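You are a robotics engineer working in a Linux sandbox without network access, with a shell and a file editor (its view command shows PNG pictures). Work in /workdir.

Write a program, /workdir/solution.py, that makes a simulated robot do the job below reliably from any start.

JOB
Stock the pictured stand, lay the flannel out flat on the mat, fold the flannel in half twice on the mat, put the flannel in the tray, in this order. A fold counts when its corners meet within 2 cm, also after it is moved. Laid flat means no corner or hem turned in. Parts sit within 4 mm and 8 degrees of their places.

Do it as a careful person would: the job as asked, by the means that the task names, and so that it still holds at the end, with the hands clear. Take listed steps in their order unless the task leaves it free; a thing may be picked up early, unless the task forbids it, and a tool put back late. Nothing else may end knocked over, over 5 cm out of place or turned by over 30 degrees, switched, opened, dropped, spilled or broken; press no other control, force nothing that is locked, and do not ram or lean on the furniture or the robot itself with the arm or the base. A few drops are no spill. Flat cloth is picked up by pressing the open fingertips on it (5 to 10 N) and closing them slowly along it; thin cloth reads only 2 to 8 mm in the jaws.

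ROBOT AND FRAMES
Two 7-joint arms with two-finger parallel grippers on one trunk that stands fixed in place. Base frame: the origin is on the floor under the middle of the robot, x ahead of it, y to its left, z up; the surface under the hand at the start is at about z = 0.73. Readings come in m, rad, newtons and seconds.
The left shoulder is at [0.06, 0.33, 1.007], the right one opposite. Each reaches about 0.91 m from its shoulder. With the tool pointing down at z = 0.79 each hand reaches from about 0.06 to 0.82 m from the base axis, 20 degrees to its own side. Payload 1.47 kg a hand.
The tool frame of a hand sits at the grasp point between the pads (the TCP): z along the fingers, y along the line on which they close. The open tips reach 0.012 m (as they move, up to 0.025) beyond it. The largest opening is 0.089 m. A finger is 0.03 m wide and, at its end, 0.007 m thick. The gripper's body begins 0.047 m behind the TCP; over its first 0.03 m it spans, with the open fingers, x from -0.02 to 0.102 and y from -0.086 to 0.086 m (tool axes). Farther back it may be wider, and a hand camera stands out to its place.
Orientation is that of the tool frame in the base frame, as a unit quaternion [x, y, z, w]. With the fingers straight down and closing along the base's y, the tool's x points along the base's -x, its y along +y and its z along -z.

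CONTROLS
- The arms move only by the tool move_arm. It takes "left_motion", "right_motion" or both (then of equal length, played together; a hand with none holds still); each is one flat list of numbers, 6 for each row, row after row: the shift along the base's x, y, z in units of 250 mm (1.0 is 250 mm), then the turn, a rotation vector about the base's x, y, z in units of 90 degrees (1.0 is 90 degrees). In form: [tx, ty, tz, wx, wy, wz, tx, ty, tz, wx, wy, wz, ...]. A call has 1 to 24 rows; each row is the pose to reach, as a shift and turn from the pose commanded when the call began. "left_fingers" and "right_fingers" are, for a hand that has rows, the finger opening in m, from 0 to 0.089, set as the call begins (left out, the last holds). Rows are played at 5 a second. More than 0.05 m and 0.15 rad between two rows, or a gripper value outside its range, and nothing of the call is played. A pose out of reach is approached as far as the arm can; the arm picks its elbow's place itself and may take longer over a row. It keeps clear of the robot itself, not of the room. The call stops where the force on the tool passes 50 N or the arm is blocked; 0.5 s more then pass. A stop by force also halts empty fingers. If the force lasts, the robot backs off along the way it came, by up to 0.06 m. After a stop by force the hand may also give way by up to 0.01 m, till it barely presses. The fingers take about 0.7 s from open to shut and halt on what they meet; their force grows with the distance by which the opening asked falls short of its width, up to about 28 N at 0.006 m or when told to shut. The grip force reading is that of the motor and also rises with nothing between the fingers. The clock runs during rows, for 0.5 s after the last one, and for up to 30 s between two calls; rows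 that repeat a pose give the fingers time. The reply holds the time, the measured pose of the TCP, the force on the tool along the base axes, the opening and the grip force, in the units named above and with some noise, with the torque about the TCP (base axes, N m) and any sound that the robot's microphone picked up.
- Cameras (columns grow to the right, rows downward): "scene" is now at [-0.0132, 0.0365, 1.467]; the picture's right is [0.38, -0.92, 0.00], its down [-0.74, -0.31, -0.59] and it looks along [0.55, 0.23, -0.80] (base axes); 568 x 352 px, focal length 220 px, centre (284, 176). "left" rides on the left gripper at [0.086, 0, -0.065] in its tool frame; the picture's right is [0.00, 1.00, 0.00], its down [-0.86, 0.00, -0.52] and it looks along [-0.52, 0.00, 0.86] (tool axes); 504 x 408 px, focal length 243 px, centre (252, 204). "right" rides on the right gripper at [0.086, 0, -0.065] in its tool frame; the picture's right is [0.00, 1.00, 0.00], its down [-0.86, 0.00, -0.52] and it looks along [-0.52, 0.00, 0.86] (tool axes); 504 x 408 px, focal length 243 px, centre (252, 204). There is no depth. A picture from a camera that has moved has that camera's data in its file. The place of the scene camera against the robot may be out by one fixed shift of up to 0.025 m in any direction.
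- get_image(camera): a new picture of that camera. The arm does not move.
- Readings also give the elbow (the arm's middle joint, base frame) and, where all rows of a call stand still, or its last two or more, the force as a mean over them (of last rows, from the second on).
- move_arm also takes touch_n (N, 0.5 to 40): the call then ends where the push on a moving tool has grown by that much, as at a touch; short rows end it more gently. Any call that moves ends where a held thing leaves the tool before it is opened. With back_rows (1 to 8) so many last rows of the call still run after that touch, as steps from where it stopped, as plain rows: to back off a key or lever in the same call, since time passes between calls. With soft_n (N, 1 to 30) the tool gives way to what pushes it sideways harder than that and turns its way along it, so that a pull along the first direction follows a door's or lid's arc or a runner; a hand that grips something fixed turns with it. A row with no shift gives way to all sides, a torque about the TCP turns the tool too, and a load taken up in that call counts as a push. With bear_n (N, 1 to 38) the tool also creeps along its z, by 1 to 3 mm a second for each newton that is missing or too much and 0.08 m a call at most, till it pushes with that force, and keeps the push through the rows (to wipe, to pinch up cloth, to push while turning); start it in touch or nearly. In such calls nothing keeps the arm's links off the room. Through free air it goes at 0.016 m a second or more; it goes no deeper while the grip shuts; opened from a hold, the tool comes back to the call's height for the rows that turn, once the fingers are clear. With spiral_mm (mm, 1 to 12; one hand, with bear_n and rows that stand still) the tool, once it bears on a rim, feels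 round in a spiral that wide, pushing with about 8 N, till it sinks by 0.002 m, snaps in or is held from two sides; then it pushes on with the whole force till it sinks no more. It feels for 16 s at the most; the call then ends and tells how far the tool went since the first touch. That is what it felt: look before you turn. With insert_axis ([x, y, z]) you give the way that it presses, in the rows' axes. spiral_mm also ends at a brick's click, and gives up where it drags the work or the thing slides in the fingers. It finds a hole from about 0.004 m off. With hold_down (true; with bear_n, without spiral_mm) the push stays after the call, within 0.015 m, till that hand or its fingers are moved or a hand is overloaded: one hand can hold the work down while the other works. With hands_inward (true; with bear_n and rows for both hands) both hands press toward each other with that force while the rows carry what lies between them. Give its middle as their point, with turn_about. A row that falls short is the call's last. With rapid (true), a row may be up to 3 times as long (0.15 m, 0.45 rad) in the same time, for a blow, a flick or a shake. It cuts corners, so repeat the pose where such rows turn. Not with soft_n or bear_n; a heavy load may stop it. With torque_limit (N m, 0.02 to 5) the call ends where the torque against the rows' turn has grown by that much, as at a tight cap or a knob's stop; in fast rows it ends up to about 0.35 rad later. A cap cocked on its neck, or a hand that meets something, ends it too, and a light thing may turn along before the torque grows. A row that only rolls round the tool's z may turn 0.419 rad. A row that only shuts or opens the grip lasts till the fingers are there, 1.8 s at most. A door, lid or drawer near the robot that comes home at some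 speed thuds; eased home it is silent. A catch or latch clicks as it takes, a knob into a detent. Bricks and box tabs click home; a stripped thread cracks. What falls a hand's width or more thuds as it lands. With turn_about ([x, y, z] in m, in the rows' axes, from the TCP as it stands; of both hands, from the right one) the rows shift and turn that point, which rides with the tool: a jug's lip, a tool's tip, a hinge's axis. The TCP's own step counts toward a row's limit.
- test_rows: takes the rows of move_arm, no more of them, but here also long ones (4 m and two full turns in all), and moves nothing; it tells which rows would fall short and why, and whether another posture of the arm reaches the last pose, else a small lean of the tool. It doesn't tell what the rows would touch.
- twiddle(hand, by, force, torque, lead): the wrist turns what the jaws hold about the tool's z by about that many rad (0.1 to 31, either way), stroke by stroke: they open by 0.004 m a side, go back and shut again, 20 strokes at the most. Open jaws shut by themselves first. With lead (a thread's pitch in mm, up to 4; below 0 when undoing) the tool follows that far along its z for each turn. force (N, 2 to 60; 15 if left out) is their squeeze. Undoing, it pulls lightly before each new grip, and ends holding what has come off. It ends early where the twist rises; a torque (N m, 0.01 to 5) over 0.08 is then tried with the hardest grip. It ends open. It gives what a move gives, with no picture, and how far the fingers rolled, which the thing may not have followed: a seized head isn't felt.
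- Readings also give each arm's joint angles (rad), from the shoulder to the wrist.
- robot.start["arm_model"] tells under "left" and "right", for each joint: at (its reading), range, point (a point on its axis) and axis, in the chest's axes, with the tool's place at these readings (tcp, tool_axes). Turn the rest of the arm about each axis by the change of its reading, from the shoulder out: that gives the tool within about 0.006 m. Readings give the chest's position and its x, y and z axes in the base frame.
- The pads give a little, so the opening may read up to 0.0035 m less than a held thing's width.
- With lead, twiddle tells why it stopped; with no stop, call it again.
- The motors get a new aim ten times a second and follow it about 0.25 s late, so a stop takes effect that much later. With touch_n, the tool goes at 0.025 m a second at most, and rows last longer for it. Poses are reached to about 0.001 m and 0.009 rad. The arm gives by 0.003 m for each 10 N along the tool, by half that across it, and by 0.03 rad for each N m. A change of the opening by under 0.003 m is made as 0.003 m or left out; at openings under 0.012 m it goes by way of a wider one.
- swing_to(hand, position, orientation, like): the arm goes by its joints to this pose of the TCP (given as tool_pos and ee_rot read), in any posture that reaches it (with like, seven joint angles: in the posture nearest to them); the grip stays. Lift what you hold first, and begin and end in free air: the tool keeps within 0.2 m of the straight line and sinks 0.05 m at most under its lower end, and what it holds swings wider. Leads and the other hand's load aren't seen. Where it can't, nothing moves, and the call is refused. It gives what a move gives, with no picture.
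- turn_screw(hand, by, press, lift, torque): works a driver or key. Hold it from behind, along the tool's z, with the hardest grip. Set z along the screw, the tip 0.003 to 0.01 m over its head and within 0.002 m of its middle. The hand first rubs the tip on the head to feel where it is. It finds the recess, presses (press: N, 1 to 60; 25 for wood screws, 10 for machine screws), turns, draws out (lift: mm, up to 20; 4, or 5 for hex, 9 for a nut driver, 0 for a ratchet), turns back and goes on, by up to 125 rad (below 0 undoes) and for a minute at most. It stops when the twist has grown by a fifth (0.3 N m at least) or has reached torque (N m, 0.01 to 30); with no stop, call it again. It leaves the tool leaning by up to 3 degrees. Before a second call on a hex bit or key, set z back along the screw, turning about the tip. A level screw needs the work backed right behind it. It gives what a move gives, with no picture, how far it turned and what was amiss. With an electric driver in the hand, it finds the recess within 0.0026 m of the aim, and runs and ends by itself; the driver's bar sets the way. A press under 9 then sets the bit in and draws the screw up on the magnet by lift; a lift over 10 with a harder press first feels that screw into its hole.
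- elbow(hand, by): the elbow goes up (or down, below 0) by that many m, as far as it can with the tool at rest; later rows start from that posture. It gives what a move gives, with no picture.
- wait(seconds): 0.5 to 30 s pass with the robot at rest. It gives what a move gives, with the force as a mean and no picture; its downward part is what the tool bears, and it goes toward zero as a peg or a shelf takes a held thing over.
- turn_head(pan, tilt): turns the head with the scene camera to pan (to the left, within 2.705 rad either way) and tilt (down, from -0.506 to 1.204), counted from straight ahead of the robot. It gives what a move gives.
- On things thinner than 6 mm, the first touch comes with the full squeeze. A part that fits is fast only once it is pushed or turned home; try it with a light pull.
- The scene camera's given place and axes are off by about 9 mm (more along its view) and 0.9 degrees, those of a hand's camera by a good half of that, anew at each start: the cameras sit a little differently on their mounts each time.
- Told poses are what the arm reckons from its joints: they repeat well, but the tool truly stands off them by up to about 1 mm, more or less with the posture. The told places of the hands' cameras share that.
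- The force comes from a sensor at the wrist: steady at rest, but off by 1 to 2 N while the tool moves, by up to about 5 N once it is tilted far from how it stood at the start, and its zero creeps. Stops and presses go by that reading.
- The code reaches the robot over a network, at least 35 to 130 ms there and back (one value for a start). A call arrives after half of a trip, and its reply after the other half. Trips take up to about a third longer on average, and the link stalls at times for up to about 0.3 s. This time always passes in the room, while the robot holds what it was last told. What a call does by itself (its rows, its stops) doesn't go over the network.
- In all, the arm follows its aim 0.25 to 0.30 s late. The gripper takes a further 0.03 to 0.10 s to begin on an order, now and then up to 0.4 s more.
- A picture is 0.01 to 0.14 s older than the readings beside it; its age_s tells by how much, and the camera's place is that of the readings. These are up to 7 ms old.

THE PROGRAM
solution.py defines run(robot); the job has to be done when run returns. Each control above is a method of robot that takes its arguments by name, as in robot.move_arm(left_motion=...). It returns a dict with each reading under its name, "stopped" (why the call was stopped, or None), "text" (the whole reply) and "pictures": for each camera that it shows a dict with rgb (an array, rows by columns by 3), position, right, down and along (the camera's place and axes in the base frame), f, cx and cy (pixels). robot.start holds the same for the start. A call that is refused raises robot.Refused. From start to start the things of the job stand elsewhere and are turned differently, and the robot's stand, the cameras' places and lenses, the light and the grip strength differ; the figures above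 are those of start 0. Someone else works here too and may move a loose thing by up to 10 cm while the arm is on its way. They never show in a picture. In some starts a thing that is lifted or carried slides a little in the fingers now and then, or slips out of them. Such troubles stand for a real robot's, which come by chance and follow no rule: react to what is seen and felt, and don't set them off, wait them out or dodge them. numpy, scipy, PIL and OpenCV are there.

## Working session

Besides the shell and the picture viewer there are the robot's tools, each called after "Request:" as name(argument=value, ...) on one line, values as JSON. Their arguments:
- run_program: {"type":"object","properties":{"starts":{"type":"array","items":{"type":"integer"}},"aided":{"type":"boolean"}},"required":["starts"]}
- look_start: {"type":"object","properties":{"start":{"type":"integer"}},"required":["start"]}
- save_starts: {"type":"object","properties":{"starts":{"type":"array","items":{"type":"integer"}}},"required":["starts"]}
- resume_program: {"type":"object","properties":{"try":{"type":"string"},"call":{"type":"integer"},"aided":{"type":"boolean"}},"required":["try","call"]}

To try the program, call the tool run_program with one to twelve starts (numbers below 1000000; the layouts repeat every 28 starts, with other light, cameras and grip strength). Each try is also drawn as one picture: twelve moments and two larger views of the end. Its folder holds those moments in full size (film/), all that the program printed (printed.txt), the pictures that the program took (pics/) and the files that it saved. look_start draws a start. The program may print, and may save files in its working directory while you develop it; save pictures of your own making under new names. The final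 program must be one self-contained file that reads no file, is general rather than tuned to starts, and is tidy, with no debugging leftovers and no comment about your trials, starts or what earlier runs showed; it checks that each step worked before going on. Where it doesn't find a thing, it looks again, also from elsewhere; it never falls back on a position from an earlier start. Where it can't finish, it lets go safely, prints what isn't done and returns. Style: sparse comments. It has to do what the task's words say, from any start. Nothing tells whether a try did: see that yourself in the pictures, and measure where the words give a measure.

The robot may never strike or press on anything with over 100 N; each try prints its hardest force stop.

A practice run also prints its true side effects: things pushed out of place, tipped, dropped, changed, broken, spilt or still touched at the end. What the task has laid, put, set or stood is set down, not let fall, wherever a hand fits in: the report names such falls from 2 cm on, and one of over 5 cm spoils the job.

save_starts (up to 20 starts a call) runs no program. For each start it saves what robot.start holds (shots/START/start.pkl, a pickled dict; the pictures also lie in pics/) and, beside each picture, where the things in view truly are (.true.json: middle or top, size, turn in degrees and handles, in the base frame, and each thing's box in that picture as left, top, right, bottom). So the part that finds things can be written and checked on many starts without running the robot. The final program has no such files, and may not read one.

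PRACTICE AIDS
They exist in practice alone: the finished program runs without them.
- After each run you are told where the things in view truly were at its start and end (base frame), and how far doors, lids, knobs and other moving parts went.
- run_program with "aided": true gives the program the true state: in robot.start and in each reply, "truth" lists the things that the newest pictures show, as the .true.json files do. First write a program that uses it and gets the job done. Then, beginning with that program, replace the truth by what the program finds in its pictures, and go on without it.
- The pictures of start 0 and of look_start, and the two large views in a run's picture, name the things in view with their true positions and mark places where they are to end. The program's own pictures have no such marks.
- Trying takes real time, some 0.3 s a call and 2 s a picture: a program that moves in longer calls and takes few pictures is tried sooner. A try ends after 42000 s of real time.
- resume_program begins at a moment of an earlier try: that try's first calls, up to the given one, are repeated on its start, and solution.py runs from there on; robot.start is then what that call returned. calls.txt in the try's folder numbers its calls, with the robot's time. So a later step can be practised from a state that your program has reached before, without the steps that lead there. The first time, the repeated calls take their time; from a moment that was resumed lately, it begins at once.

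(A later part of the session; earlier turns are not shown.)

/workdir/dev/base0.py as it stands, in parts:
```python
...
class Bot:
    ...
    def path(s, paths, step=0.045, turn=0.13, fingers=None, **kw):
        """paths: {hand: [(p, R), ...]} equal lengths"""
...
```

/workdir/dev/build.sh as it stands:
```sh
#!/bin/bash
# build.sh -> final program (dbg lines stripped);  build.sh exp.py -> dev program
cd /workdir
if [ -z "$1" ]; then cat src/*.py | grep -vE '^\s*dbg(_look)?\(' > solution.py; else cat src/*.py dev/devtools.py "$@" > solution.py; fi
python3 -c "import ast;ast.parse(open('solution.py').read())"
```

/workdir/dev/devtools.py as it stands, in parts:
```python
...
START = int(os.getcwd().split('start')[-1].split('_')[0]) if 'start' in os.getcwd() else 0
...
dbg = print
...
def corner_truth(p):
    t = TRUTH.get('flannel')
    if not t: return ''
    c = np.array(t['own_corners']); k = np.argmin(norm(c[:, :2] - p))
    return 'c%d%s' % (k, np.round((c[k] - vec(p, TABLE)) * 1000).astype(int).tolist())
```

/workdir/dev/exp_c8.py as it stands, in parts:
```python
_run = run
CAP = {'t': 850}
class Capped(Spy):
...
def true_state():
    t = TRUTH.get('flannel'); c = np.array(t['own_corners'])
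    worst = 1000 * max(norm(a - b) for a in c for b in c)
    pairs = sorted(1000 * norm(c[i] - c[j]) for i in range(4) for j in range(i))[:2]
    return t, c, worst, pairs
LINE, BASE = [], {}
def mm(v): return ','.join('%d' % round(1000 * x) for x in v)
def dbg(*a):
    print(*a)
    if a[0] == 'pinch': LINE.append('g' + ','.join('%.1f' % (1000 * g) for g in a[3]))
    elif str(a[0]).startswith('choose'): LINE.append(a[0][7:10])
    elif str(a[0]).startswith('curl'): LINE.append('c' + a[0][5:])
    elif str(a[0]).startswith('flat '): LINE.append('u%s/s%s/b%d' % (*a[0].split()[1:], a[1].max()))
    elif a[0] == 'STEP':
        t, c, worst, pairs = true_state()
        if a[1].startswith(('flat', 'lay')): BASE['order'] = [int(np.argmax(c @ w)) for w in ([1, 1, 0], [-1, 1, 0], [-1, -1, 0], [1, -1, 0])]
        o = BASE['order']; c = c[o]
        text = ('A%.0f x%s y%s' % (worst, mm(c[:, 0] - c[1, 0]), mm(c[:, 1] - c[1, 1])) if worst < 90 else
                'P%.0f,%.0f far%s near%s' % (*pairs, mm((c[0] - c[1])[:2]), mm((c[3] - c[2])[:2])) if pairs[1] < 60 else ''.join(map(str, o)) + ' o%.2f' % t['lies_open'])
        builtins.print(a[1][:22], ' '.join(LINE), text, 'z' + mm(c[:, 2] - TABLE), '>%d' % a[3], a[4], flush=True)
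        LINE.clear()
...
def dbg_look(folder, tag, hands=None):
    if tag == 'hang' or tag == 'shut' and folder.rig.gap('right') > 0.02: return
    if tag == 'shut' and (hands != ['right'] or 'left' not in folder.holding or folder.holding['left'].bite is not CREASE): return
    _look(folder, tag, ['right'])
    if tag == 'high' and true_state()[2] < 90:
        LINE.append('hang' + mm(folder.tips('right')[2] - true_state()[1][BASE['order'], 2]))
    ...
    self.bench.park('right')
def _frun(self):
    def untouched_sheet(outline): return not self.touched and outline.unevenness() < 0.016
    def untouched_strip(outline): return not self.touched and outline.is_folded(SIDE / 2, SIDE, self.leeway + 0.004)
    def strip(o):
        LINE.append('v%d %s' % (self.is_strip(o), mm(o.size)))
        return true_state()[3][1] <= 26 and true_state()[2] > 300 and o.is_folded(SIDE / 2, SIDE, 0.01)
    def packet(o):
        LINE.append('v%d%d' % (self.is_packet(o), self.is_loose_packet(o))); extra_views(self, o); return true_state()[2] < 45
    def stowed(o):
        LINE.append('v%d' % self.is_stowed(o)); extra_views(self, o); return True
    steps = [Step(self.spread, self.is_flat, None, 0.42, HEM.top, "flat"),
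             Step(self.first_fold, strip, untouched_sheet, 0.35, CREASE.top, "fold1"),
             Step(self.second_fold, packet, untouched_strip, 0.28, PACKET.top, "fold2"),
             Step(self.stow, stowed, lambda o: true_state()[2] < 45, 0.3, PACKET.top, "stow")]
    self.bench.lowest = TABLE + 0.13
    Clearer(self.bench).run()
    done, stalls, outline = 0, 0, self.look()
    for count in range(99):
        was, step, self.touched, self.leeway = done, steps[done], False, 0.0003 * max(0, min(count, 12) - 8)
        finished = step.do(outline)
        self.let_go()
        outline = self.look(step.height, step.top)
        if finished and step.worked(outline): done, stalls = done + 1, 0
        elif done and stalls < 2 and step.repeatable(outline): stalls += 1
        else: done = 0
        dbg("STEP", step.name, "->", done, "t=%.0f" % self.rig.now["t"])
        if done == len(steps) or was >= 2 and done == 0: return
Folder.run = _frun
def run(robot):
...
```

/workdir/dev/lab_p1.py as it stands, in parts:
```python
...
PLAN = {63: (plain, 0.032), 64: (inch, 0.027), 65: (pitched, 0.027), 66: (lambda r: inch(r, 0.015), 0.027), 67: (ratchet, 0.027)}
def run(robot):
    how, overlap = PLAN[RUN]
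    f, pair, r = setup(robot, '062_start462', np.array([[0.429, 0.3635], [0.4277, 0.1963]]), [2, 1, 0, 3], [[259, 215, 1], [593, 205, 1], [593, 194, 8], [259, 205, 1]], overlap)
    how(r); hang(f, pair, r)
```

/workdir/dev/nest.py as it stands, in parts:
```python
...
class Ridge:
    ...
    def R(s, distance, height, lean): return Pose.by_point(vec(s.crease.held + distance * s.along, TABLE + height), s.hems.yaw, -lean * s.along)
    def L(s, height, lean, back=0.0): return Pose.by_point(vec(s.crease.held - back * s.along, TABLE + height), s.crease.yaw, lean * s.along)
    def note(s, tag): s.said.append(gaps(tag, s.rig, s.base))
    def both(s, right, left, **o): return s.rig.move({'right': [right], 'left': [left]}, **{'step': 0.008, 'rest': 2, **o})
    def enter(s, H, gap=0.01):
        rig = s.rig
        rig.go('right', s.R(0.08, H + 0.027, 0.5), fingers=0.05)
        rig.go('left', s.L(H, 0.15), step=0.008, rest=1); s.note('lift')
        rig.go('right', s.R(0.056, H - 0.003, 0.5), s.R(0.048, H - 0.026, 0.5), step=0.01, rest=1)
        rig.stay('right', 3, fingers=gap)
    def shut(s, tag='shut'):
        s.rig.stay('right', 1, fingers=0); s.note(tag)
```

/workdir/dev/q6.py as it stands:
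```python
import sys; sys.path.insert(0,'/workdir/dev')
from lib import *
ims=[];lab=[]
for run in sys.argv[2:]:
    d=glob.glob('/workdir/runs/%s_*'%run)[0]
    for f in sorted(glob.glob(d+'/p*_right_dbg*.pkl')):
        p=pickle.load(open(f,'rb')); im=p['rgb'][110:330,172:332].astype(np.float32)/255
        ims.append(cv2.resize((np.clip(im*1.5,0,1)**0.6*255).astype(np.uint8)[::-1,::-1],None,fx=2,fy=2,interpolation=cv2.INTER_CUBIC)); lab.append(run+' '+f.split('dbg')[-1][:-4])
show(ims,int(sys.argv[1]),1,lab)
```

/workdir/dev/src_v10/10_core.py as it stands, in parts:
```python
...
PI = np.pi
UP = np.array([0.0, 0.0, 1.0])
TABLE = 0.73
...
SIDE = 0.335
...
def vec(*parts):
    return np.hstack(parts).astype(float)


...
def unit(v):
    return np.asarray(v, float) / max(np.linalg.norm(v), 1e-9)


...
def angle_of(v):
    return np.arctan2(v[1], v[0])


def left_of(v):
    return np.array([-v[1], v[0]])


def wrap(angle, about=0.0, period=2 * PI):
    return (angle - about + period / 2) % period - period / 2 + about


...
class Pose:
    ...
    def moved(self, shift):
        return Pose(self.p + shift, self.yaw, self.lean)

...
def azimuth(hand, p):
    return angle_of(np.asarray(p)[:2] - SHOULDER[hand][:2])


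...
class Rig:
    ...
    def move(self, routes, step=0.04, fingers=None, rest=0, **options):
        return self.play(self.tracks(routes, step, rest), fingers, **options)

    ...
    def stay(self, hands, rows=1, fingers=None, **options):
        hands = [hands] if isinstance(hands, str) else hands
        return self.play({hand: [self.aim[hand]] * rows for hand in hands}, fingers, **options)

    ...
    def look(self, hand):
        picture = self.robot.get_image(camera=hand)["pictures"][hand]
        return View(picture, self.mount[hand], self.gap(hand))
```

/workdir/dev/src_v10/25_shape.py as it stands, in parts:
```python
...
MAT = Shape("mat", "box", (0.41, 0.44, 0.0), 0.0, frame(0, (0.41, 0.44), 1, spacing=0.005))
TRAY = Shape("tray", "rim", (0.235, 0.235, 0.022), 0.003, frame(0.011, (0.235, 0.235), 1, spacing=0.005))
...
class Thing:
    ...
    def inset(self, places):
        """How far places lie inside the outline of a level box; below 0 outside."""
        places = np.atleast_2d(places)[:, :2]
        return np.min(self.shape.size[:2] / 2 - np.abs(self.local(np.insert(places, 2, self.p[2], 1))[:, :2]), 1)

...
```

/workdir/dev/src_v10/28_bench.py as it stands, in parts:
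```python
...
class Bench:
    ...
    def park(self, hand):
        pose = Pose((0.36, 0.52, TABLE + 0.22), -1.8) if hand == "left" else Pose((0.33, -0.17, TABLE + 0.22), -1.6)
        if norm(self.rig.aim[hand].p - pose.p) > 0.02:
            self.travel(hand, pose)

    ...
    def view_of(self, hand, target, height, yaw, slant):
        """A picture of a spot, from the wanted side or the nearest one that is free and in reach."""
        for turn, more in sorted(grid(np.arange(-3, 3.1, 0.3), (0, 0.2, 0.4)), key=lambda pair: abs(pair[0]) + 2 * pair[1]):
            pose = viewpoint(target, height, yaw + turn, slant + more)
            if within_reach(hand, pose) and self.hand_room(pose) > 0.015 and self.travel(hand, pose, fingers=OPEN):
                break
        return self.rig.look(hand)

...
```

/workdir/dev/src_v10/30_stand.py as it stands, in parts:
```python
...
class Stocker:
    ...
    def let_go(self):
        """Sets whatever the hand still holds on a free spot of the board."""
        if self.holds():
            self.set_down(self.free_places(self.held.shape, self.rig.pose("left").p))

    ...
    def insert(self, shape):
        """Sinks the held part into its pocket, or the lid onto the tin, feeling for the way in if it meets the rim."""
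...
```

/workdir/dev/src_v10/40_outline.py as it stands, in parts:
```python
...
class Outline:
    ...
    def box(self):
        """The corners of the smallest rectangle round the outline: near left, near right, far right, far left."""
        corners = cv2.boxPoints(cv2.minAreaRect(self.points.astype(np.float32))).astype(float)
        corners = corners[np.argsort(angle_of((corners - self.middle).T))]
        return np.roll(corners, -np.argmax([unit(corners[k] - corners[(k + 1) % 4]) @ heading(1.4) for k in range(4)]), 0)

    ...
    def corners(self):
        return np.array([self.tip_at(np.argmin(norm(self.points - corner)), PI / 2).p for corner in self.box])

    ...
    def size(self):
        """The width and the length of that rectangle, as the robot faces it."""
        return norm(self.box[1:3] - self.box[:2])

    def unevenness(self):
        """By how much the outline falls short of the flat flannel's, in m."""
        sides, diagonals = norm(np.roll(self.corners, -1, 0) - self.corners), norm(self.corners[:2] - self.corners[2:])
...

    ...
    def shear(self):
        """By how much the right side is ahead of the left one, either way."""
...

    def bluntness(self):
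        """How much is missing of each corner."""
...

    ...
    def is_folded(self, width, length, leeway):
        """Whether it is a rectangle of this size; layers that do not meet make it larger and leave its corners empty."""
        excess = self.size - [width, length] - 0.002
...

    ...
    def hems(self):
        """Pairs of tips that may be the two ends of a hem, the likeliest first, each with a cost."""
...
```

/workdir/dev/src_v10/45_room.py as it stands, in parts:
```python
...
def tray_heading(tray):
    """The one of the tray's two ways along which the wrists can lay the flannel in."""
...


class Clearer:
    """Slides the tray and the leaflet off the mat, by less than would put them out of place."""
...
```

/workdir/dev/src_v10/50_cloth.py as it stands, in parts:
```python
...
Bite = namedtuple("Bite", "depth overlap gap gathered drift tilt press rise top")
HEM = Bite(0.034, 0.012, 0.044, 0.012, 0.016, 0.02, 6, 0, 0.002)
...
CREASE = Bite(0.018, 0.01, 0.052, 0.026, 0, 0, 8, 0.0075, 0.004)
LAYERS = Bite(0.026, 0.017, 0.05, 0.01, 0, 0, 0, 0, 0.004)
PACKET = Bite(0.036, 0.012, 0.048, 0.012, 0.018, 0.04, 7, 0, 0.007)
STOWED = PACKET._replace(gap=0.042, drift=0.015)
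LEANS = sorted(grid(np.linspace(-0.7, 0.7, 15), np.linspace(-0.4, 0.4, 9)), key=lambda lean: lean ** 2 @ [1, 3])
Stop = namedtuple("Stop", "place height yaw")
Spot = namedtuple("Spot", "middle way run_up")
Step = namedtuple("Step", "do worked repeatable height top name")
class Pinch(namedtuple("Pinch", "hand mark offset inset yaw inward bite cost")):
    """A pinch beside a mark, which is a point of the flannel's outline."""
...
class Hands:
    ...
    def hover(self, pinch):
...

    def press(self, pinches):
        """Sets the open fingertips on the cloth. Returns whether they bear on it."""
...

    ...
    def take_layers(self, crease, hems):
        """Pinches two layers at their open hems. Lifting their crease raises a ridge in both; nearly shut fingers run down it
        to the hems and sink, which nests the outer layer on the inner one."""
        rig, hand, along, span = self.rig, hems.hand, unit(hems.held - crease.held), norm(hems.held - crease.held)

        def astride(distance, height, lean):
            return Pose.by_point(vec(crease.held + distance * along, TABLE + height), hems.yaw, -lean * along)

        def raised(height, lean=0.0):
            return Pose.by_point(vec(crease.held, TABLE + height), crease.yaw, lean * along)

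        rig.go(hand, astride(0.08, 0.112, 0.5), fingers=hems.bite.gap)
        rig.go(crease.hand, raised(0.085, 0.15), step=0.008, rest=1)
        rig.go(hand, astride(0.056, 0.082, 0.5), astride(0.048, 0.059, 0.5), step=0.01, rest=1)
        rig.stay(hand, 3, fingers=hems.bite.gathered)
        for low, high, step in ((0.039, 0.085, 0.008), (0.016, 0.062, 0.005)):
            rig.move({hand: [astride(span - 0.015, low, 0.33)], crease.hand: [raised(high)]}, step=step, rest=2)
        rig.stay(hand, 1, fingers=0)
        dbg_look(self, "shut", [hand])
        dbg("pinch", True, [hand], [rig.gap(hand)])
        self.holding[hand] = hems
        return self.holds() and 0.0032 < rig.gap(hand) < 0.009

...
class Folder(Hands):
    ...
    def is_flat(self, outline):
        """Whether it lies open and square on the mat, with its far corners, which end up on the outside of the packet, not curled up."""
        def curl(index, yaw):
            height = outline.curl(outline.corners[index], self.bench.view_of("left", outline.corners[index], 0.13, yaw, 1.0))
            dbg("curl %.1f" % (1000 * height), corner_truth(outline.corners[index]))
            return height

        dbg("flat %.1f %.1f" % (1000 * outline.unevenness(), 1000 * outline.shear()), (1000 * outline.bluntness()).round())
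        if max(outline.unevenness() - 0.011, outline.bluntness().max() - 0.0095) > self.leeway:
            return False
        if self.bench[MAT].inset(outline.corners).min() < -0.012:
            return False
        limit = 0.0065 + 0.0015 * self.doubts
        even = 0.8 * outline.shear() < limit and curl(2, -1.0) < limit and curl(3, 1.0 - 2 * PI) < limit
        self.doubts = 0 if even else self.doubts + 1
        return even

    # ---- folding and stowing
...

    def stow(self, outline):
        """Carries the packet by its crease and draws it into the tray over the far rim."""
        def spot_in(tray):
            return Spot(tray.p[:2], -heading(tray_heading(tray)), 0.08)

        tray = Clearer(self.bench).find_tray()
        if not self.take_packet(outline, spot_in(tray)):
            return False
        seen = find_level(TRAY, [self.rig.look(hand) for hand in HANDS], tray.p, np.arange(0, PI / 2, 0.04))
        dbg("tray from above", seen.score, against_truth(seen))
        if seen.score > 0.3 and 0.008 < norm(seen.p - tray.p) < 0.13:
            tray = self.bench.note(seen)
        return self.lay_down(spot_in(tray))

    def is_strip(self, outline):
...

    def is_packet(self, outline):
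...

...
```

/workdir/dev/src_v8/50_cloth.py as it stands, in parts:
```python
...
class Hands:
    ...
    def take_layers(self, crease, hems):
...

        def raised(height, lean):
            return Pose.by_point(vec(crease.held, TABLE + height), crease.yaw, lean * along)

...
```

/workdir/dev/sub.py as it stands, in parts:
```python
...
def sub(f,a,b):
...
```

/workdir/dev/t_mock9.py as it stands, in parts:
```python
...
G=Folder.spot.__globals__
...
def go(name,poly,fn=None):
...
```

View /workdir/view/a.png

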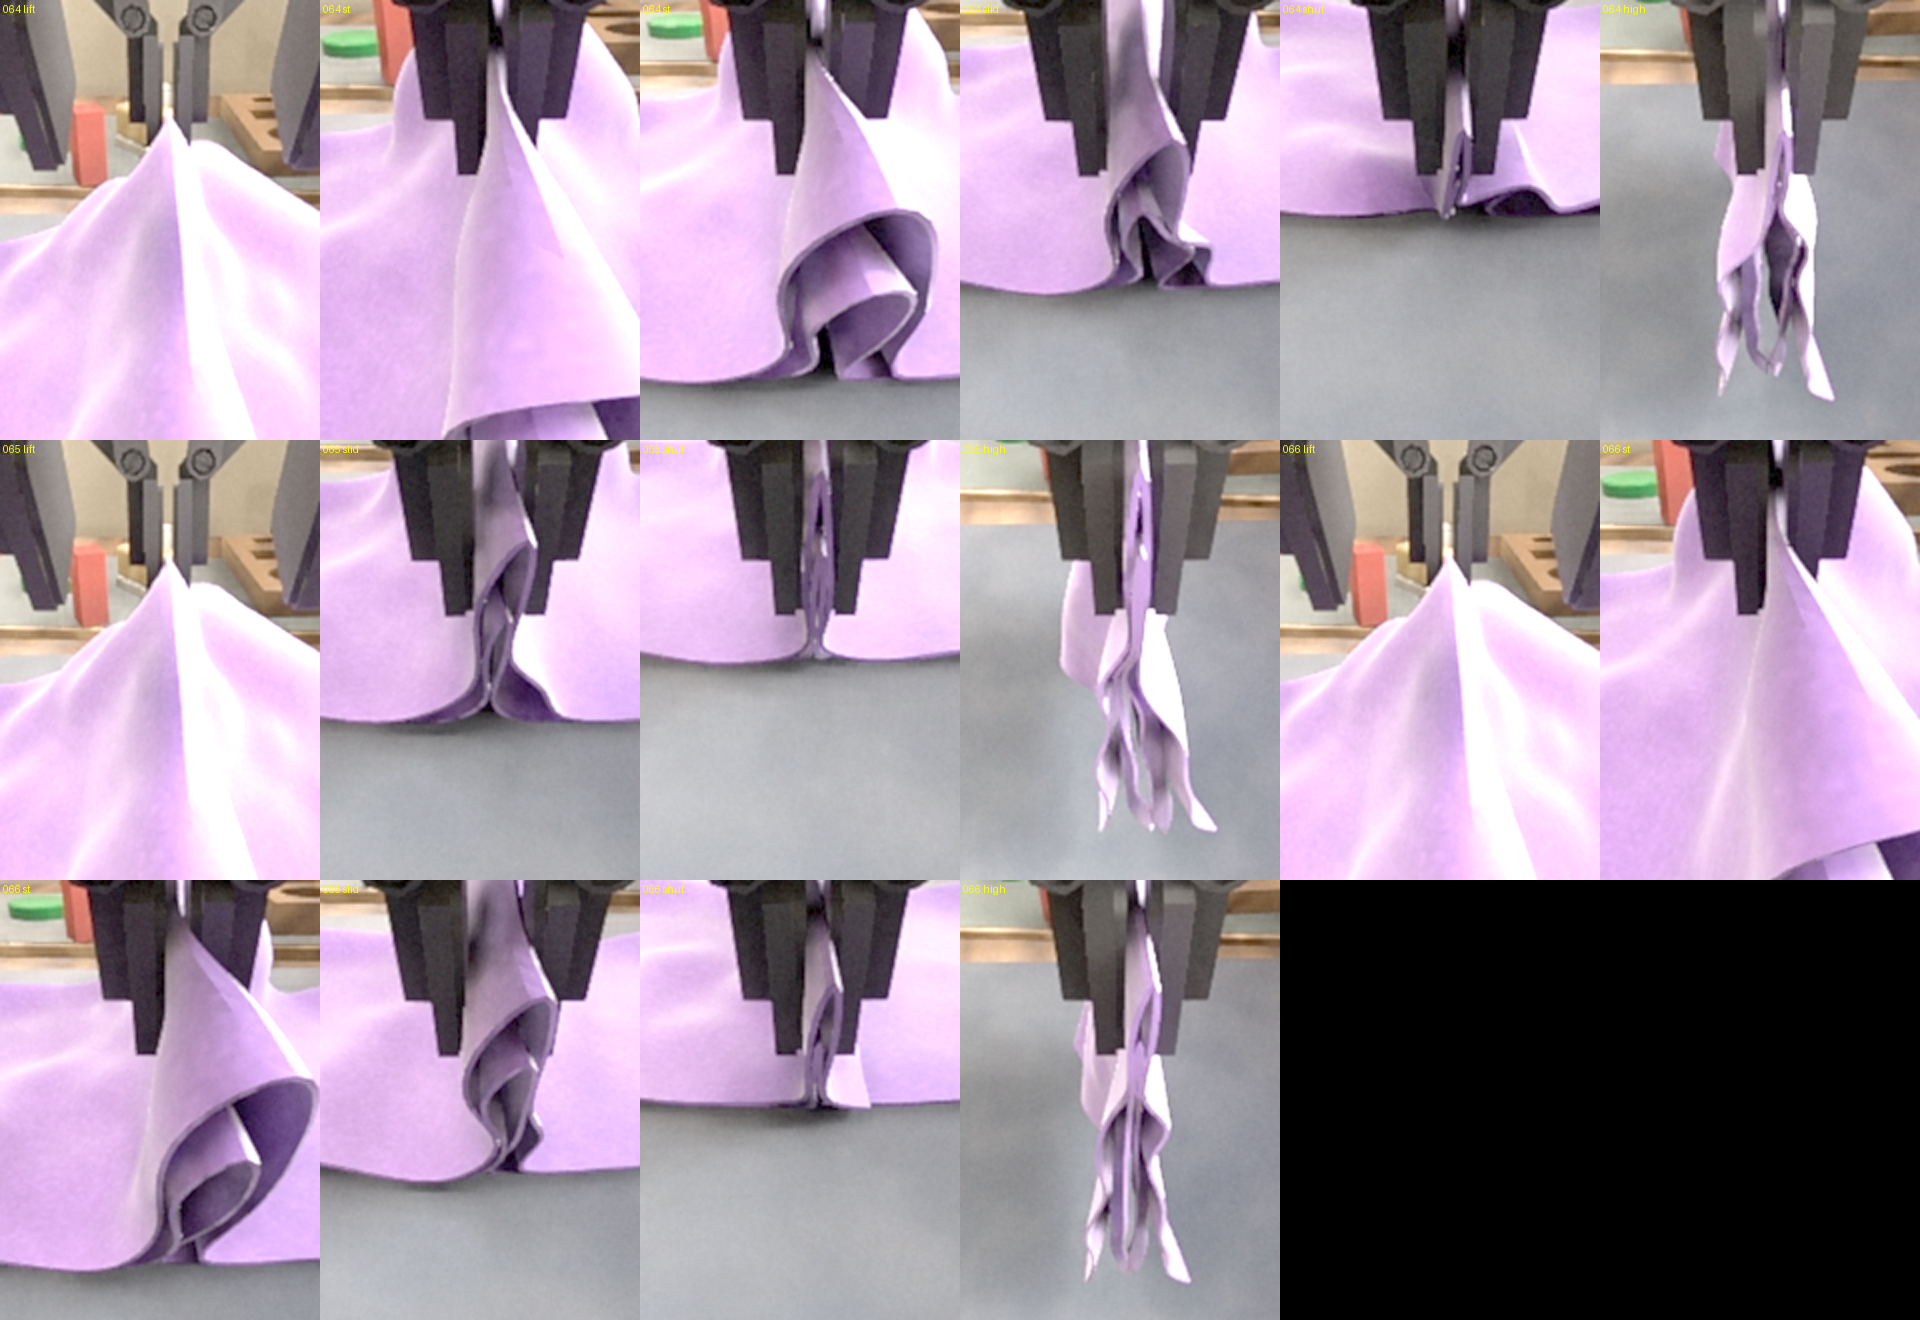

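```bash
cd /workdir && python3 - <<'EOF'
s=open('dev/lab_p1.py').read()
a=s.index('PLAN =');b=s.index('def run(')
s=s[:a]+'''def low(H, z, push, lean, pitch):
    def how(r):
        r.enter(H); end = r.span - 0.013
        r.both(r.R(end, z, lean), r.L(H, pitch / 2)); r.note('slid')
        r.both(r.R(end, z - push, lean), r.L(H - push, pitch), step=0.005); r.shut()
    return how
def regather(r):
    r.enter(0.075); end = r.span - 0.013
    r.both(r.R(end, 0.033, 0.3), r.L(0.075, 0.15)); r.note('slid')
    r.rig.stay('right', 2, fingers=0.034)
    r.both(r.R(end, 0.008, 0.2), r.L(0.048, 0.2), step=0.005); r.note('wide')
    r.rig.stay('right', 2, fingers=0.018); r.note('narrow'); r.shut()
PLAN = {67: (low(0.058, 0.024, 0.016, 0.26, 0.25), 0.02), 68: (regather, 0.02), 69: (low(0.046, 0.018, 0.012, 0.2, 0.25), 0.02)}
'''+s[b:]
open('dev/lab_p1.py','w').write(s)
EOF
dev/build.sh dev/lab.py dev/nest.py dev/lab_p1.py; cat runs/06[345]_*/log.txt | cut -c1-150 | grep -v wall
```

```text
lift in38/35 dy33/29 g49.5 [37 33 38 40] [34 30 29 32] top 0.832 F [-0.2 -0.3 -0.2] [ 0.   0.  -0.5]
slid in49/44 dy32/29 g9.2 [47 43 46 52] [35 31 28 30] top 0.829 F [-0.05 -0.07 -0.14] [ 0.14  0.12 -0.33]
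shut in46/42 dy33/29 g3.5 [46 43 42 47] [34 29 30 32] top 0.807 F [ 0.13 -0.17  0.72] [ 0.1   0.07 -0.19]
lift in38/35 dy33/29 g49.5 [36 33 38 40] [34 30 29 32] top 0.833 F [ 0.1 -0.2  0. ] [ 0.   0.  -0.6]
st in50/45 dy32/29 g3.3 [47 43 47 53] [34 31 28 30] top 0.831 F [-0.11 -0.09 -0.18] [ 0.1   0.13 -0.16]
st in50/45 dy32/29 g4.0 [47 43 47 53] [35 31 28 30] top 0.831 F [-0.05  0.   -0.09] [ 0.2  -0.1  -0.14]
slid in49/45 dy32/29 g12.1 [46 43 47 53] [35 31 28 30] top 0.83 F [-0.02 -0.07 -0.21] [-0.01 -0.07 -0.3 ]
shut in48/42 dy32/30 g4.0 [44 41 44 52] [35 31 30 30] top 0.807 F [0.02 0.   0.35] [ 0.32  0.11 -0.04]
lift in37/35 dy33/29 g49.5 [36 33 37 38] [34 30 29 32] top 0.832 F [ 0.2 -0.2  0. ] [-0.1  0.1 -0.4]
slid in49/44 dy32/29 g9.2 [46 42 46 53] [35 31 27 29] top 0.833 F [ 0.   -0.02 -0.09] [-0.19  0.03 -0.44]
shut in52/47 dy31/27 g4.4 [48 46 48 56] [34 29 26 29] top 0.821 F [ 0.04 -0.08  0.34] [-0.01 -0.06 -0.34]
```

Request:
resume_program(try="062_start462", call=217, aided=true)

```text
start 462: the program ran to its end; ended at 369 s after 12 calls; force stops 0; side effects: purple cloth is still touched; picture: runs/067_start462/film.png
truly, at the start (base frame, m): polishing stand middle [0.581, 0.645, 0.75], turned 93.0 degrees; wax tin middle [0.422, 0.709, 0.753], turned 68.0 degrees; buffing block middle [0.413, 0.578, 0.759], turned 36.0 degrees; rouge bar middle [0.373, 0.502, 0.767], turned -65.0 degrees; wax tin lid middle [0.326, 0.588, 0.745], turned -116.0 degrees; flannel middle [0.475, 0.293, 0.751], its own corners [[0.346, 0.301, 0.735], [0.396, 0.266, 0.731], [0.542, 0.213, 0.731], [0.522, 0.406, 0.732]], 25% lying open; mat top [0.45, 0.245, 0.73], turned -90.0 degrees; cloth tray top [0.383, 0.001, 0.734], turned -97.0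 degrees; tray middle [0.383, 0.001, 0.741], turned -97.0 degrees; polishing board middle [0.406, 0.593, 0.735], turned -93.0 degrees; leaflet middle [0.727, 0.257, 0.863], turned -90.0 degrees
truly, at the end (base frame, m): polishing stand middle [0.538, 0.605, 0.751], turned 93.0 degrees; wax tin middle [0.422, 0.709, 0.753], turned 68.0 degrees; buffing block middle [0.413, 0.578, 0.759], turned 36.0 degrees; rouge bar middle [0.373, 0.502, 0.767], turned -65.0 degrees; wax tin lid middle [0.326, 0.588, 0.745], turned -116.0 degrees; flannel middle [0.427, 0.272, 0.848], its own corners [[0.426, 0.203, 0.763], [0.431, 0.2, 0.767], [0.449, 0.186, 0.78], [0.409, 0.189, 0.781]], 7% lying open; cloth tray top [0.383, -0.041, 0.734], turned -91.0 degrees; polishing board middle [0.406, 0.593, 0.735], turned -93.0 degrees; tray middle [0.383, -0.041, 0.741], turned -91.0 degrees; leaflet middle [0.755, 0.258, 0.863], turned -90.0 degrees
lift in17/15 dy26/23 g49.5 | slid in33/28 dy28/24 g8.8 | shut in34/29 dy27/22 g4.4 
HANG [131 144 148 130] dy [-31 -17 -14 -28] s=15.5 F [ 0.24  2.37 -0.29]
```

Request:
resume_program(try="062_start462", call=217, aided=true)

```text
start 462: the program ran to its end; ended at 380 s after 16 calls; force stops 0; side effects: purple cloth is still touched; picture: runs/068_start462/film.png
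truly, at the start (base frame, m): polishing stand middle [0.581, 0.645, 0.75], turned 93.0 degrees; wax tin middle [0.422, 0.709, 0.753], turned 68.0 degrees; buffing block middle [0.413, 0.578, 0.759], turned 36.0 degrees; rouge bar middle [0.373, 0.502, 0.767], turned -65.0 degrees; wax tin lid middle [0.326, 0.588, 0.745], turned -116.0 degrees; flannel middle [0.475, 0.293, 0.751], its own corners [[0.346, 0.301, 0.735], [0.396, 0.266, 0.731], [0.542, 0.213, 0.731], [0.522, 0.406, 0.732]], 25% lying open; mat top [0.45, 0.245, 0.73], turned -90.0 degrees; cloth tray top [0.383, 0.001, 0.734], turned -97.0 degrees; tray middle [0.383, 0.001, 0.741], turned -97.0 degrees; polishing board middle [0.406, 0.593, 0.735], turned -93.0 degrees; leaflet middle [0.727, 0.257, 0.863], turned -90.0 degrees
truly, at the end (base frame, m): polishing stand middle [0.538, 0.605, 0.751], turned 93.0 degrees; wax tin middle [0.422, 0.709, 0.753], turned 68.0 degrees; buffing block middle [0.413, 0.578, 0.759], turned 36.0 degrees; rouge bar middle [0.373, 0.502, 0.767], turned -65.0 degrees; wax tin lid middle [0.326, 0.588, 0.745], turned -116.0 degrees; flannel middle [0.427, 0.274, 0.855], its own corners [[0.415, 0.199, 0.778], [0.421, 0.198, 0.778], [0.451, 0.183, 0.796], [0.395, 0.19, 0.803]], 7% lying open; mat top [0.45, 0.245, 0.73], turned -90.0 degrees; cloth tray top [0.383, -0.041, 0.734], turned -91.0 degrees; polishing board middle [0.406, 0.593, 0.735], turned -93.0 degrees; tray middle [0.383, -0.041, 0.741], turned -91.0 degrees; leaflet middle [0.755, 0.258, 0.863], turned -90.0 degrees
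lift in28/26 dy30/27 g49.5 | slid in42/37 dy31/28 g9.2 | wide in41/37 dy31/28 g34.1 | narrow in41/37 dy31/28 g18.0 | shut in47/37 dy26/26 g6.8 
HANG [116 134 134 110] dy [-35 -20 -19 -28] s=21.0 F [ 0.12  0.26 -0.53]
```

```bash
cd /workdir; python3 dev/q6.py 6 067 068
```

```text
(no output)
```

View /workdir/view/a.png

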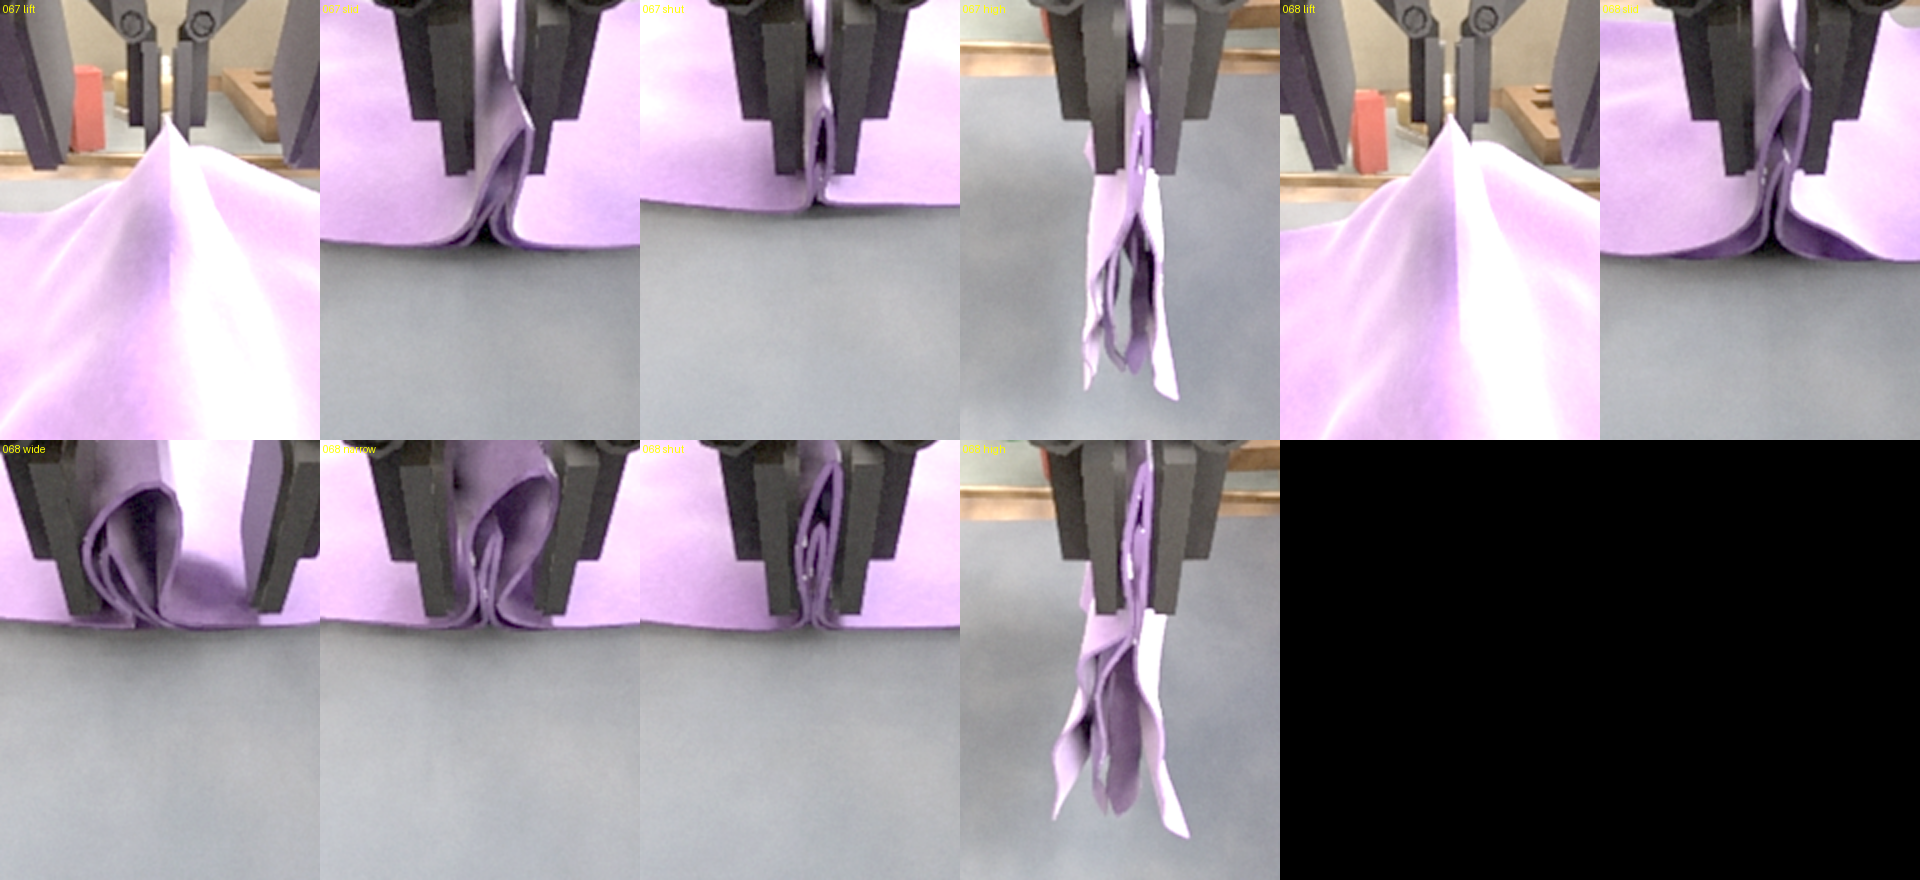

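```bash
cd /workdir
grep -h "^spot" runs/062_start451/log.txt runs/062_start455/log.txt runs/062_start467/log.txt runs/062_start470/log.txt | uniq | cut -c1-150
grep -h "^flat" runs/062_start4{51,55,67,70}/log.txt | cut -c1-60 | paste - - - - 
python3 - <<'EOF'
import sys; sys.path.insert(0,'dev')
from sub import sub
f='src/50_cloth.py'
sub(f,'LAYERS = Bite(0.026, 0.017, 0.05, 0.01, 0, 0, 0, 0, 0.004)','LAYERS = Bite(0.026, 0.02, 0.05, 0.01, 0, 0, 0, 0, 0.004)')
sub(f,'STOWED = PACKET._replace(gap=0.042, drift=0.015)\n','STOWED = PACKET._replace(gap=0.042, drift=0.015)\nSTROKE = Bite(0, 0, 0, 0, 0, 0, 3, 0, 0.007)\n')
sub(f,'''        rig.go(hand, astride(0.08, 0.112, 0.5), fingers=hems.bite.gap)
        rig.go(crease.hand, raised(0.085, 0.15), step=0.008, rest=1)
        rig.go(hand, astride(0.056, 0.082, 0.5), astride(0.048, 0.059, 0.5), step=0.01, rest=1)
        rig.stay(hand, 3, fingers=hems.bite.gathered)
        for low, high, step in ((0.039, 0.085, 0.008), (0.016, 0.062, 0.005)):
            rig.move({hand: [astride(span - 0.015, low, 0.33)], crease.hand: [raised(high)]}, step=step, rest=2)
''','''        rig.go(hand, astride(0.08, 0.102, 0.5), fingers=hems.bite.gap)
        rig.go(crease.hand, raised(0.075, 0.15), step=0.008, rest=1)
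        rig.go(hand, astride(0.056, 0.072, 0.5), astride(0.048, 0.049, 0.5), step=0.01, rest=1)
        rig.stay(hand, 3, fingers=hems.bite.gathered)
        for low, high, lean, step in ((0.033, 0.075, 0.13, 0.008), (0.013, 0.055, 0.22, 0.005)):
            rig.move({hand: [astride(span - 0.013, low, 0.3)], crease.hand: [raised(high, lean)]}, step=step, rest=2)
''')
sub(f,'def raised(height, lean=0.0):','def raised(height, lean):')
sub(f,'''    def stow(self, outline):''','''    def draw_top(self, outline, length=0.01):
        """Strokes the packet's top layer, which a pinch at the crease leaves short, toward its corner."""
        rig, way = self.rig, unit(outline.box[2] - outline.box[1])
        place = outline.box[2] - 0.052 * way + 0.038 * left_of(way)
        stroke = Pinch("right", place, vec(0, 0), 0, wrap(angle_of(way) + PI / 2, azimuth("right", place) - PI, PI), way, STROKE, 0)
        self.bench.park("left")
        if not self.hover(stroke):
            return False
        done = self.press([stroke]) and rig.go("right", rig.aim["right"].moved(vec(length * way, 0)), step=0.002, rest=2, bear_n=STROKE.press)
        rig.go("right", rig.aim["right"].moved(0.03 * UP), step=0.01, rest=1)
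        return done

    def stow(self, outline):''')
a='''        """Whether it lies open and square on the mat, with its far corners, which end up on the outside of the packet, not curled up."""
        def curl(index, yaw):
            height = outline.curl(outline.corners[index], self.bench.view_of("left", outline.corners[index], 0.13, yaw, 1.0))
            dbg("curl %.1f" % (1000 * height), corner_truth(outline.corners[index]))
            return height

        dbg("flat %.1f %.1f" % (1000 * outline.unevenness(), 1000 * outline.shear()), (1000 * outline.bluntness()).round())
        if max(outline.unevenness() - 0.011, outline.bluntness().max() - 0.0095) > self.leeway:
            return False
        if self.bench[MAT].inset(outline.corners).min() < -0.012:
            return False
        limit = 0.0065 + 0.0015 * self.doubts
        even = 0.8 * outline.shear() < limit and curl(2, -1.0) < limit and curl(3, 1.0 - 2 * PI) < limit
        self.doubts = 0 if even else self.doubts + 1
        return even
'''
b='''        """Whether it lies open and square on the mat. The near corners may stand up a little, as the pinches left them; the far
        ones must not be turned under, nor the right one, which ends up at the bottom, be curled."""
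        def curl(corner):
            height = outline.curl(corner, self.bench.view_of("left", corner, 0.13, -1.0, 1.0))
            dbg("curl %.1f" % (1000 * height), corner_truth(corner))
            return height

        dbg("flat %.1f %.1f" % (1000 * outline.unevenness(), 1000 * outline.shear()), (1000 * outline.bluntness()).round())
        if outline.unevenness() > 0.03 or self.bench[MAT].inset(outline.corners).min() < -0.012:
            return False
        slack, blunt = 0.002 * min(self.doubts, 4), outline.bluntness()
        flat = (outline.unevenness() < 0.012 + 1.5 * slack and blunt[:2].max() < 0.0105 + slack and blunt[2:].max() < 0.011 + self.leeway
                and outline.shear() < 0.009 + slack and curl(outline.corners[2]) < 0.009 + slack)
        self.doubts = 0 if flat else self.doubts + 1
        return flat
'''
sub(f,a,b)
EOF
cat dev/t_mock9.py | head -70
```

```text
spot [-0.0375  0.0239] Spot(middle=array([0.4122, 0.2196]), way=array([-1.,  0.]), run_up=np.float64(0.03573255793798242))
spot [-0.0328 -0.0143] Spot(middle=array([0.4157, 0.28  ]), way=array([-1.,  0.]), run_up=0.08)
spot [-0.0234  0.0382] Spot(middle=array([0.4269, 0.3337]), way=array([-1.,  0.]), run_up=0.08)
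spot [-0.0187  0.    ] Spot(middle=array([0.4315, 0.1461]), way=array([-0.9988, -0.05  ]), run_up=np.float64(0.04826889669916374))
flat 87.4 18.6 [  5. -12.   6.   6.]	flat 5.2 5.9 [ 1.  7.  3. -0.]	flat 44.7 15.6 [  3. -30.  29.  12.]	flat 32.3 8.7 [ 2. 33. -1.  3.]
flat 21.6 2.2 [ 3. -2.  3.  2.]	flat 65.4 9.8 [-0. -2.  2.  4.]	flat 23.8 6.9 [5. 1. 3. 5.]	flat 67.9 11.0 [1. 0. 2. 7.]
flat 69.4 24.4 [11. 13.  2.  2.]	flat 42.7 4.0 [ 1. 20.  3.  7.]	flat 39.0 8.0 [  6. -18.  17.  11.]	flat 5.3 7.8 [2. 3. 6. 5.]
flat 11.2 7.1 [ 3.  1. 13.  1.]	flat 23.8 9.2 [ 1. 11.  8.  3.]	flat 12.5 11.9 [-2.  2. 16.  3.]	flat 26.1 9.5 [ 1. 14.  6.  0.]
flat 7.4 4.3 [ 5. -1. 16.  2.]	flat 20.2 11.3 [ 2. 11.  7.  1.]	flat 15.0 6.0 [ 5.  0. 15.  3.]	flat 17.6 5.6 [ 1. 13.  5.  2.]
flat 248.1 96.5 [33. -3. 21. 18.]	flat 208.3 48.6 [-33.   2.  -5.  15.]	flat 18.6 11.7 [ 1.  2. 18.  7.]	flat 10.2 8.0 [10. -0.  9.  6.]
flat 11.8 8.0 [ 2.  1. 16.  7.]	flat 9.0 9.9 [ 0.  1. 14.  6.]	flat 8.8 3.4 [ 5. -2.  3.  6.]	flat 14.9 5.2 [-3.  1. 19.  6.]
flat 20.0 5.5 [-0. -2. 17.  8.]	flat 15.1 5.8 [13.  1.  2.  9.]	flat 16.4 10.7 [-0.  1. 18.  8.]	flat 16.1 10.9 [ 9.  5. 10.  1.]
flat 10.8 2.0 [ 1. 16. -0.  3.]	flat 10.7 0.7 [ 4.  3. 10.  2.]	flat 11.2 0.7 [15. -4.  2.  3.]	flat 16.3 1.2 [ 2.  1. -1. 16.]
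flat 13.5 3.9 [ 4. -3.  1. 15.]	flat 7.0 4.9 [-1. -1. 11.  4.]	flat 16.7 11.5 [-8. -0.  5.  8.]	flat 62.9 31.9 [10. 10.  8. 19.]
import sys; sys.path.insert(0,'/workdir/dev')
from t_mock import *
G=Folder.spot.__globals__
G.update(START=392,TRUTH={'flannel':{'own_corners':np.random.rand(4,3)*.01,'lies_open':1,'top_z':0}},builtins=builtins,errors=None)
exec(open('/workdir/dev/'+sys.argv[2]).read().replace('class Capped(Spy)','class Capped').replace('_run = run',''),G)
f,m=folder_on(int(sys.argv[1])); mat=f.bench[MAT].p[:2]
def go(name,poly,fn=None):
    m.poly=poly; f.place=poly.mean(0); o=f.look(); t=m.t; c=time.time()
    r=fn(f,o) if fn else getattr(f,name)(o); f.let_go(); G['dbg']('STEP',name if name!='is_flat' else 'flat','->',1,'t'); builtins.print(name,r,'%.0f s, %.1f cpu'%(m.t-t,time.time()-c))
go('is_flat',Box(mat,0,.335,.335).box)
go('spread',Box(mat,0,.335,.3).box)
go('first_fold',Box(mat,0,.335,.335).box)
go('second_fold',Box(mat,0,.335,.17).box)
if 'extra_views' in G: go('extra',Box(mat-[.05,.05],0,.17,.17).box,G['extra_views'])
go('even_out',Box(mat-[.05,.05],0,.17,.17).box)
go('stow',Box(mat-[.05,.05],0,.17,.17).box)
```

```bash
cd /workdir && python3 - <<'EOF'
s=open('dev/exp_c8.py').read()
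s=s.replace("CAP = {'t': 850}","CAP = {'t': 900}")
s=s.replace("LINE.append('u%s/s%s/b%d' % (*a[0].split()[1:], a[1].max()))","LINE.append('u%s/s%s/b%d,%d' % (*a[0].split()[1:], a[1][:2].max(), a[1][2:].max()))")
a=s.index('def _frun');b=s.index('Folder.run = _frun')
s=s[:a]+'''STROKE = STROKE._replace(press=(3, 6)[START // 2 % 2])
def _frun(self):
    global PACKET
    def untouched_sheet(outline): return not self.touched and outline.unevenness() < 0.016
    def untouched_strip(outline): return not self.touched and outline.is_folded(SIDE / 2, SIDE, self.leeway + 0.004)
    def strip(o):
        LINE.append('v%d %s' % (self.is_strip(o), mm(o.size)))
        return true_state()[3][1] <= 26 and true_state()[2] > 300 and o.is_folded(SIDE / 2, SIDE, 0.01)
    def near(o): return true_state()[2] < 50
    def packet(o):
        LINE.append('v%d %s f%.3f' % (self.is_packet(o), mm(o.size), o.area / o.size.prod())); return near(o)
    def stow(o):
        global PACKET
        PACKET = PACKET._replace(depth=(0.036, 0.029)[(START + stalls) % 2], gap=(0.048, 0.042)[(START + stalls) % 2], drift=(0.018, 0.015)[(START + stalls) % 2])
        LINE.append('d%d' % (1000 * PACKET.depth)); return self.stow(o)
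    def top(o):
        LINE.append('N%d' % STROKE.press); return self.draw_top(o)
    steps = [Step(self.spread, self.is_flat, None, 0.42, HEM.top, "flat"),
             Step(self.first_fold, strip, untouched_sheet, 0.35, CREASE.top, "fold1"),
             Step(self.second_fold, packet, untouched_strip, 0.28, PACKET.top, "fold2"),
             Step(self.even_out, packet, near, 0.28, PACKET.top, "even"),
             Step(top, packet, near, 0.28, PACKET.top, "top"),
             Step(stow, packet, near, 0.3, PACKET.top, "stow"),
             Step(top, packet, near, 0.3, PACKET.top, "top")]
    self.bench.lowest = TABLE + 0.13
    Clearer(self.bench).run()
    done, stalls, outline = 0, 0, self.look()
    for count in range(99):
        was, step, self.touched, self.leeway = done, steps[done], False, 0.0003 * max(0, min(count, 12) - 8)
        finished = step.do(outline)
        self.let_go()
        outline = self.look(step.height, step.top)
        worked = step.worked(outline) if finished or done > 2 else False
        if finished and worked: done, stalls = done + 1, 0
        elif done and stalls < 2 and step.repeatable(outline): stalls += 1
        else: done = 0
        dbg("STEP", step.name, "->", done, "t=%.0f" % self.rig.now["t"])
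        if done == len(steps) or done == 0 and (was >= 2 or self.rig.now['t'] > 600): return
'''+s[b:]
s=s.replace("""    if tag == 'shut' and (hands != ['right'] or 'left' not in folder.holding or folder.holding['left'].bite is not CREASE): return
""","""    if tag == 'down' or tag == 'shut' and (true_state()[3][1] > 60 or hands == ['left']): return
""")
open('dev/exp_c9.py','w').write(s)
t=open('dev/t_mock9.py').read()
open('dev/t_mock9.py','w').write(t.replace("if 'extra_views' in G: go('extra',Box(mat-[.05,.05],0,.17,.17).box,G['extra_views'])\n","")+"go('draw_top',Box(mat-[.05,.05],0,.17,.17).box)\ngo('draw_top',Box(f.bench[TRAY].p[:2],tray_heading(f.bench[TRAY]),.17,.17).box)\n")
EOF
dev/build.sh; python3 dev/t_mock9.py 5 exp_c9.py 2>&1 | grep -vE "^(outline|near|unmoved|  |plan|tray)" | cut -c1-160 | tail -40; dev/build.sh dev/exp_c9.py
```

```text
flat 1.4 0.1 [1. 2. 2. 1.]
curl 1.1 
STEP flat -> 1 t
flat u1.4/s0.1/b2,2 c1.1 A13 x9,0,0,9 y6,0,0,6 z-723,-729,-729,-723 >1 t
is_flat True 3 s, 0.0 cpu
spot [-0.0094  0.    ] Spot(middle=array([0.4406, 0.195 ]), way=array([-1.,  0.]), run_up=0.08)
choose 0.85 [('right', array([0.2821, 0.045 ]), np.float64(-3.14), np.True_, ''), ('left', array([0.6179, 0.045 ]), np.float64(-3.14), np.True_, '')]
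pinch True ['right'] [0.0042]
pinch True ['left'] [0.0042]
stretched 0.304 0.31900000000000006 0.0042 0.0042
STEP spread -> 1 t
spread 0.8 g4.2 g4.2 A13 x9,0,0,9 y6,0,0,6 z-723,-729,-729,-723 >1 t
spread True 61 s, 0.8 cpu
pinch True ['left', 'right'] [0.0042, 0.0042]
STEP first_fold -> 1 t
first_fold g4.2,4.2 hang912,919,919,912 A13 x9,0,0,9 y6,0,0,6 z-723,-729,-729,-723 >1 t
first_fold True 33 s, 1.7 cpu
pinch True ['left'] [0.0042]
pinch True ['right'] [0.0042]
STEP second_fold -> 1 t
second_fold g4.2 g4.2 hang904,911,911,904 A13 x9,0,0,9 y6,0,0,6 z-723,-729,-729,-723 >1 t
second_fold True 47 s, 0.5 cpu
pinch True ['left', 'right'] [0.0042, 0.0042]
STEP even_out -> 1 t
even_out g4.2,4.2 hang912,919,919,912 A13 x9,0,0,9 y6,0,0,6 z-723,-729,-729,-723 >1 t
even_out True 35 s, 0.5 cpu
pinch True ['left', 'right'] [0.0042, 0.0042]
STEP stow -> 1 t
stow g4.2,4.2 hang912,919,919,912 A13 x9,0,0,9 y6,0,0,6 z-723,-729,-729,-723 >1 t
stow True 37 s, 0.5 cpu
STEP draw_top -> 1 t
draw_top  A13 x9,0,0,9 y6,0,0,6 z-723,-729,-729,-723 >1 t
draw_top True 14 s, 0.0 cpu
STEP draw_top -> 1 t
draw_top  A13 x9,0,0,9 y6,0,0,6 z-723,-729,-729,-723 >1 t
draw_top True 10 s, 0.0 cpu
```

```bash
cd /workdir; cp -r src dev/src_v11
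```

```text
(no output)
```

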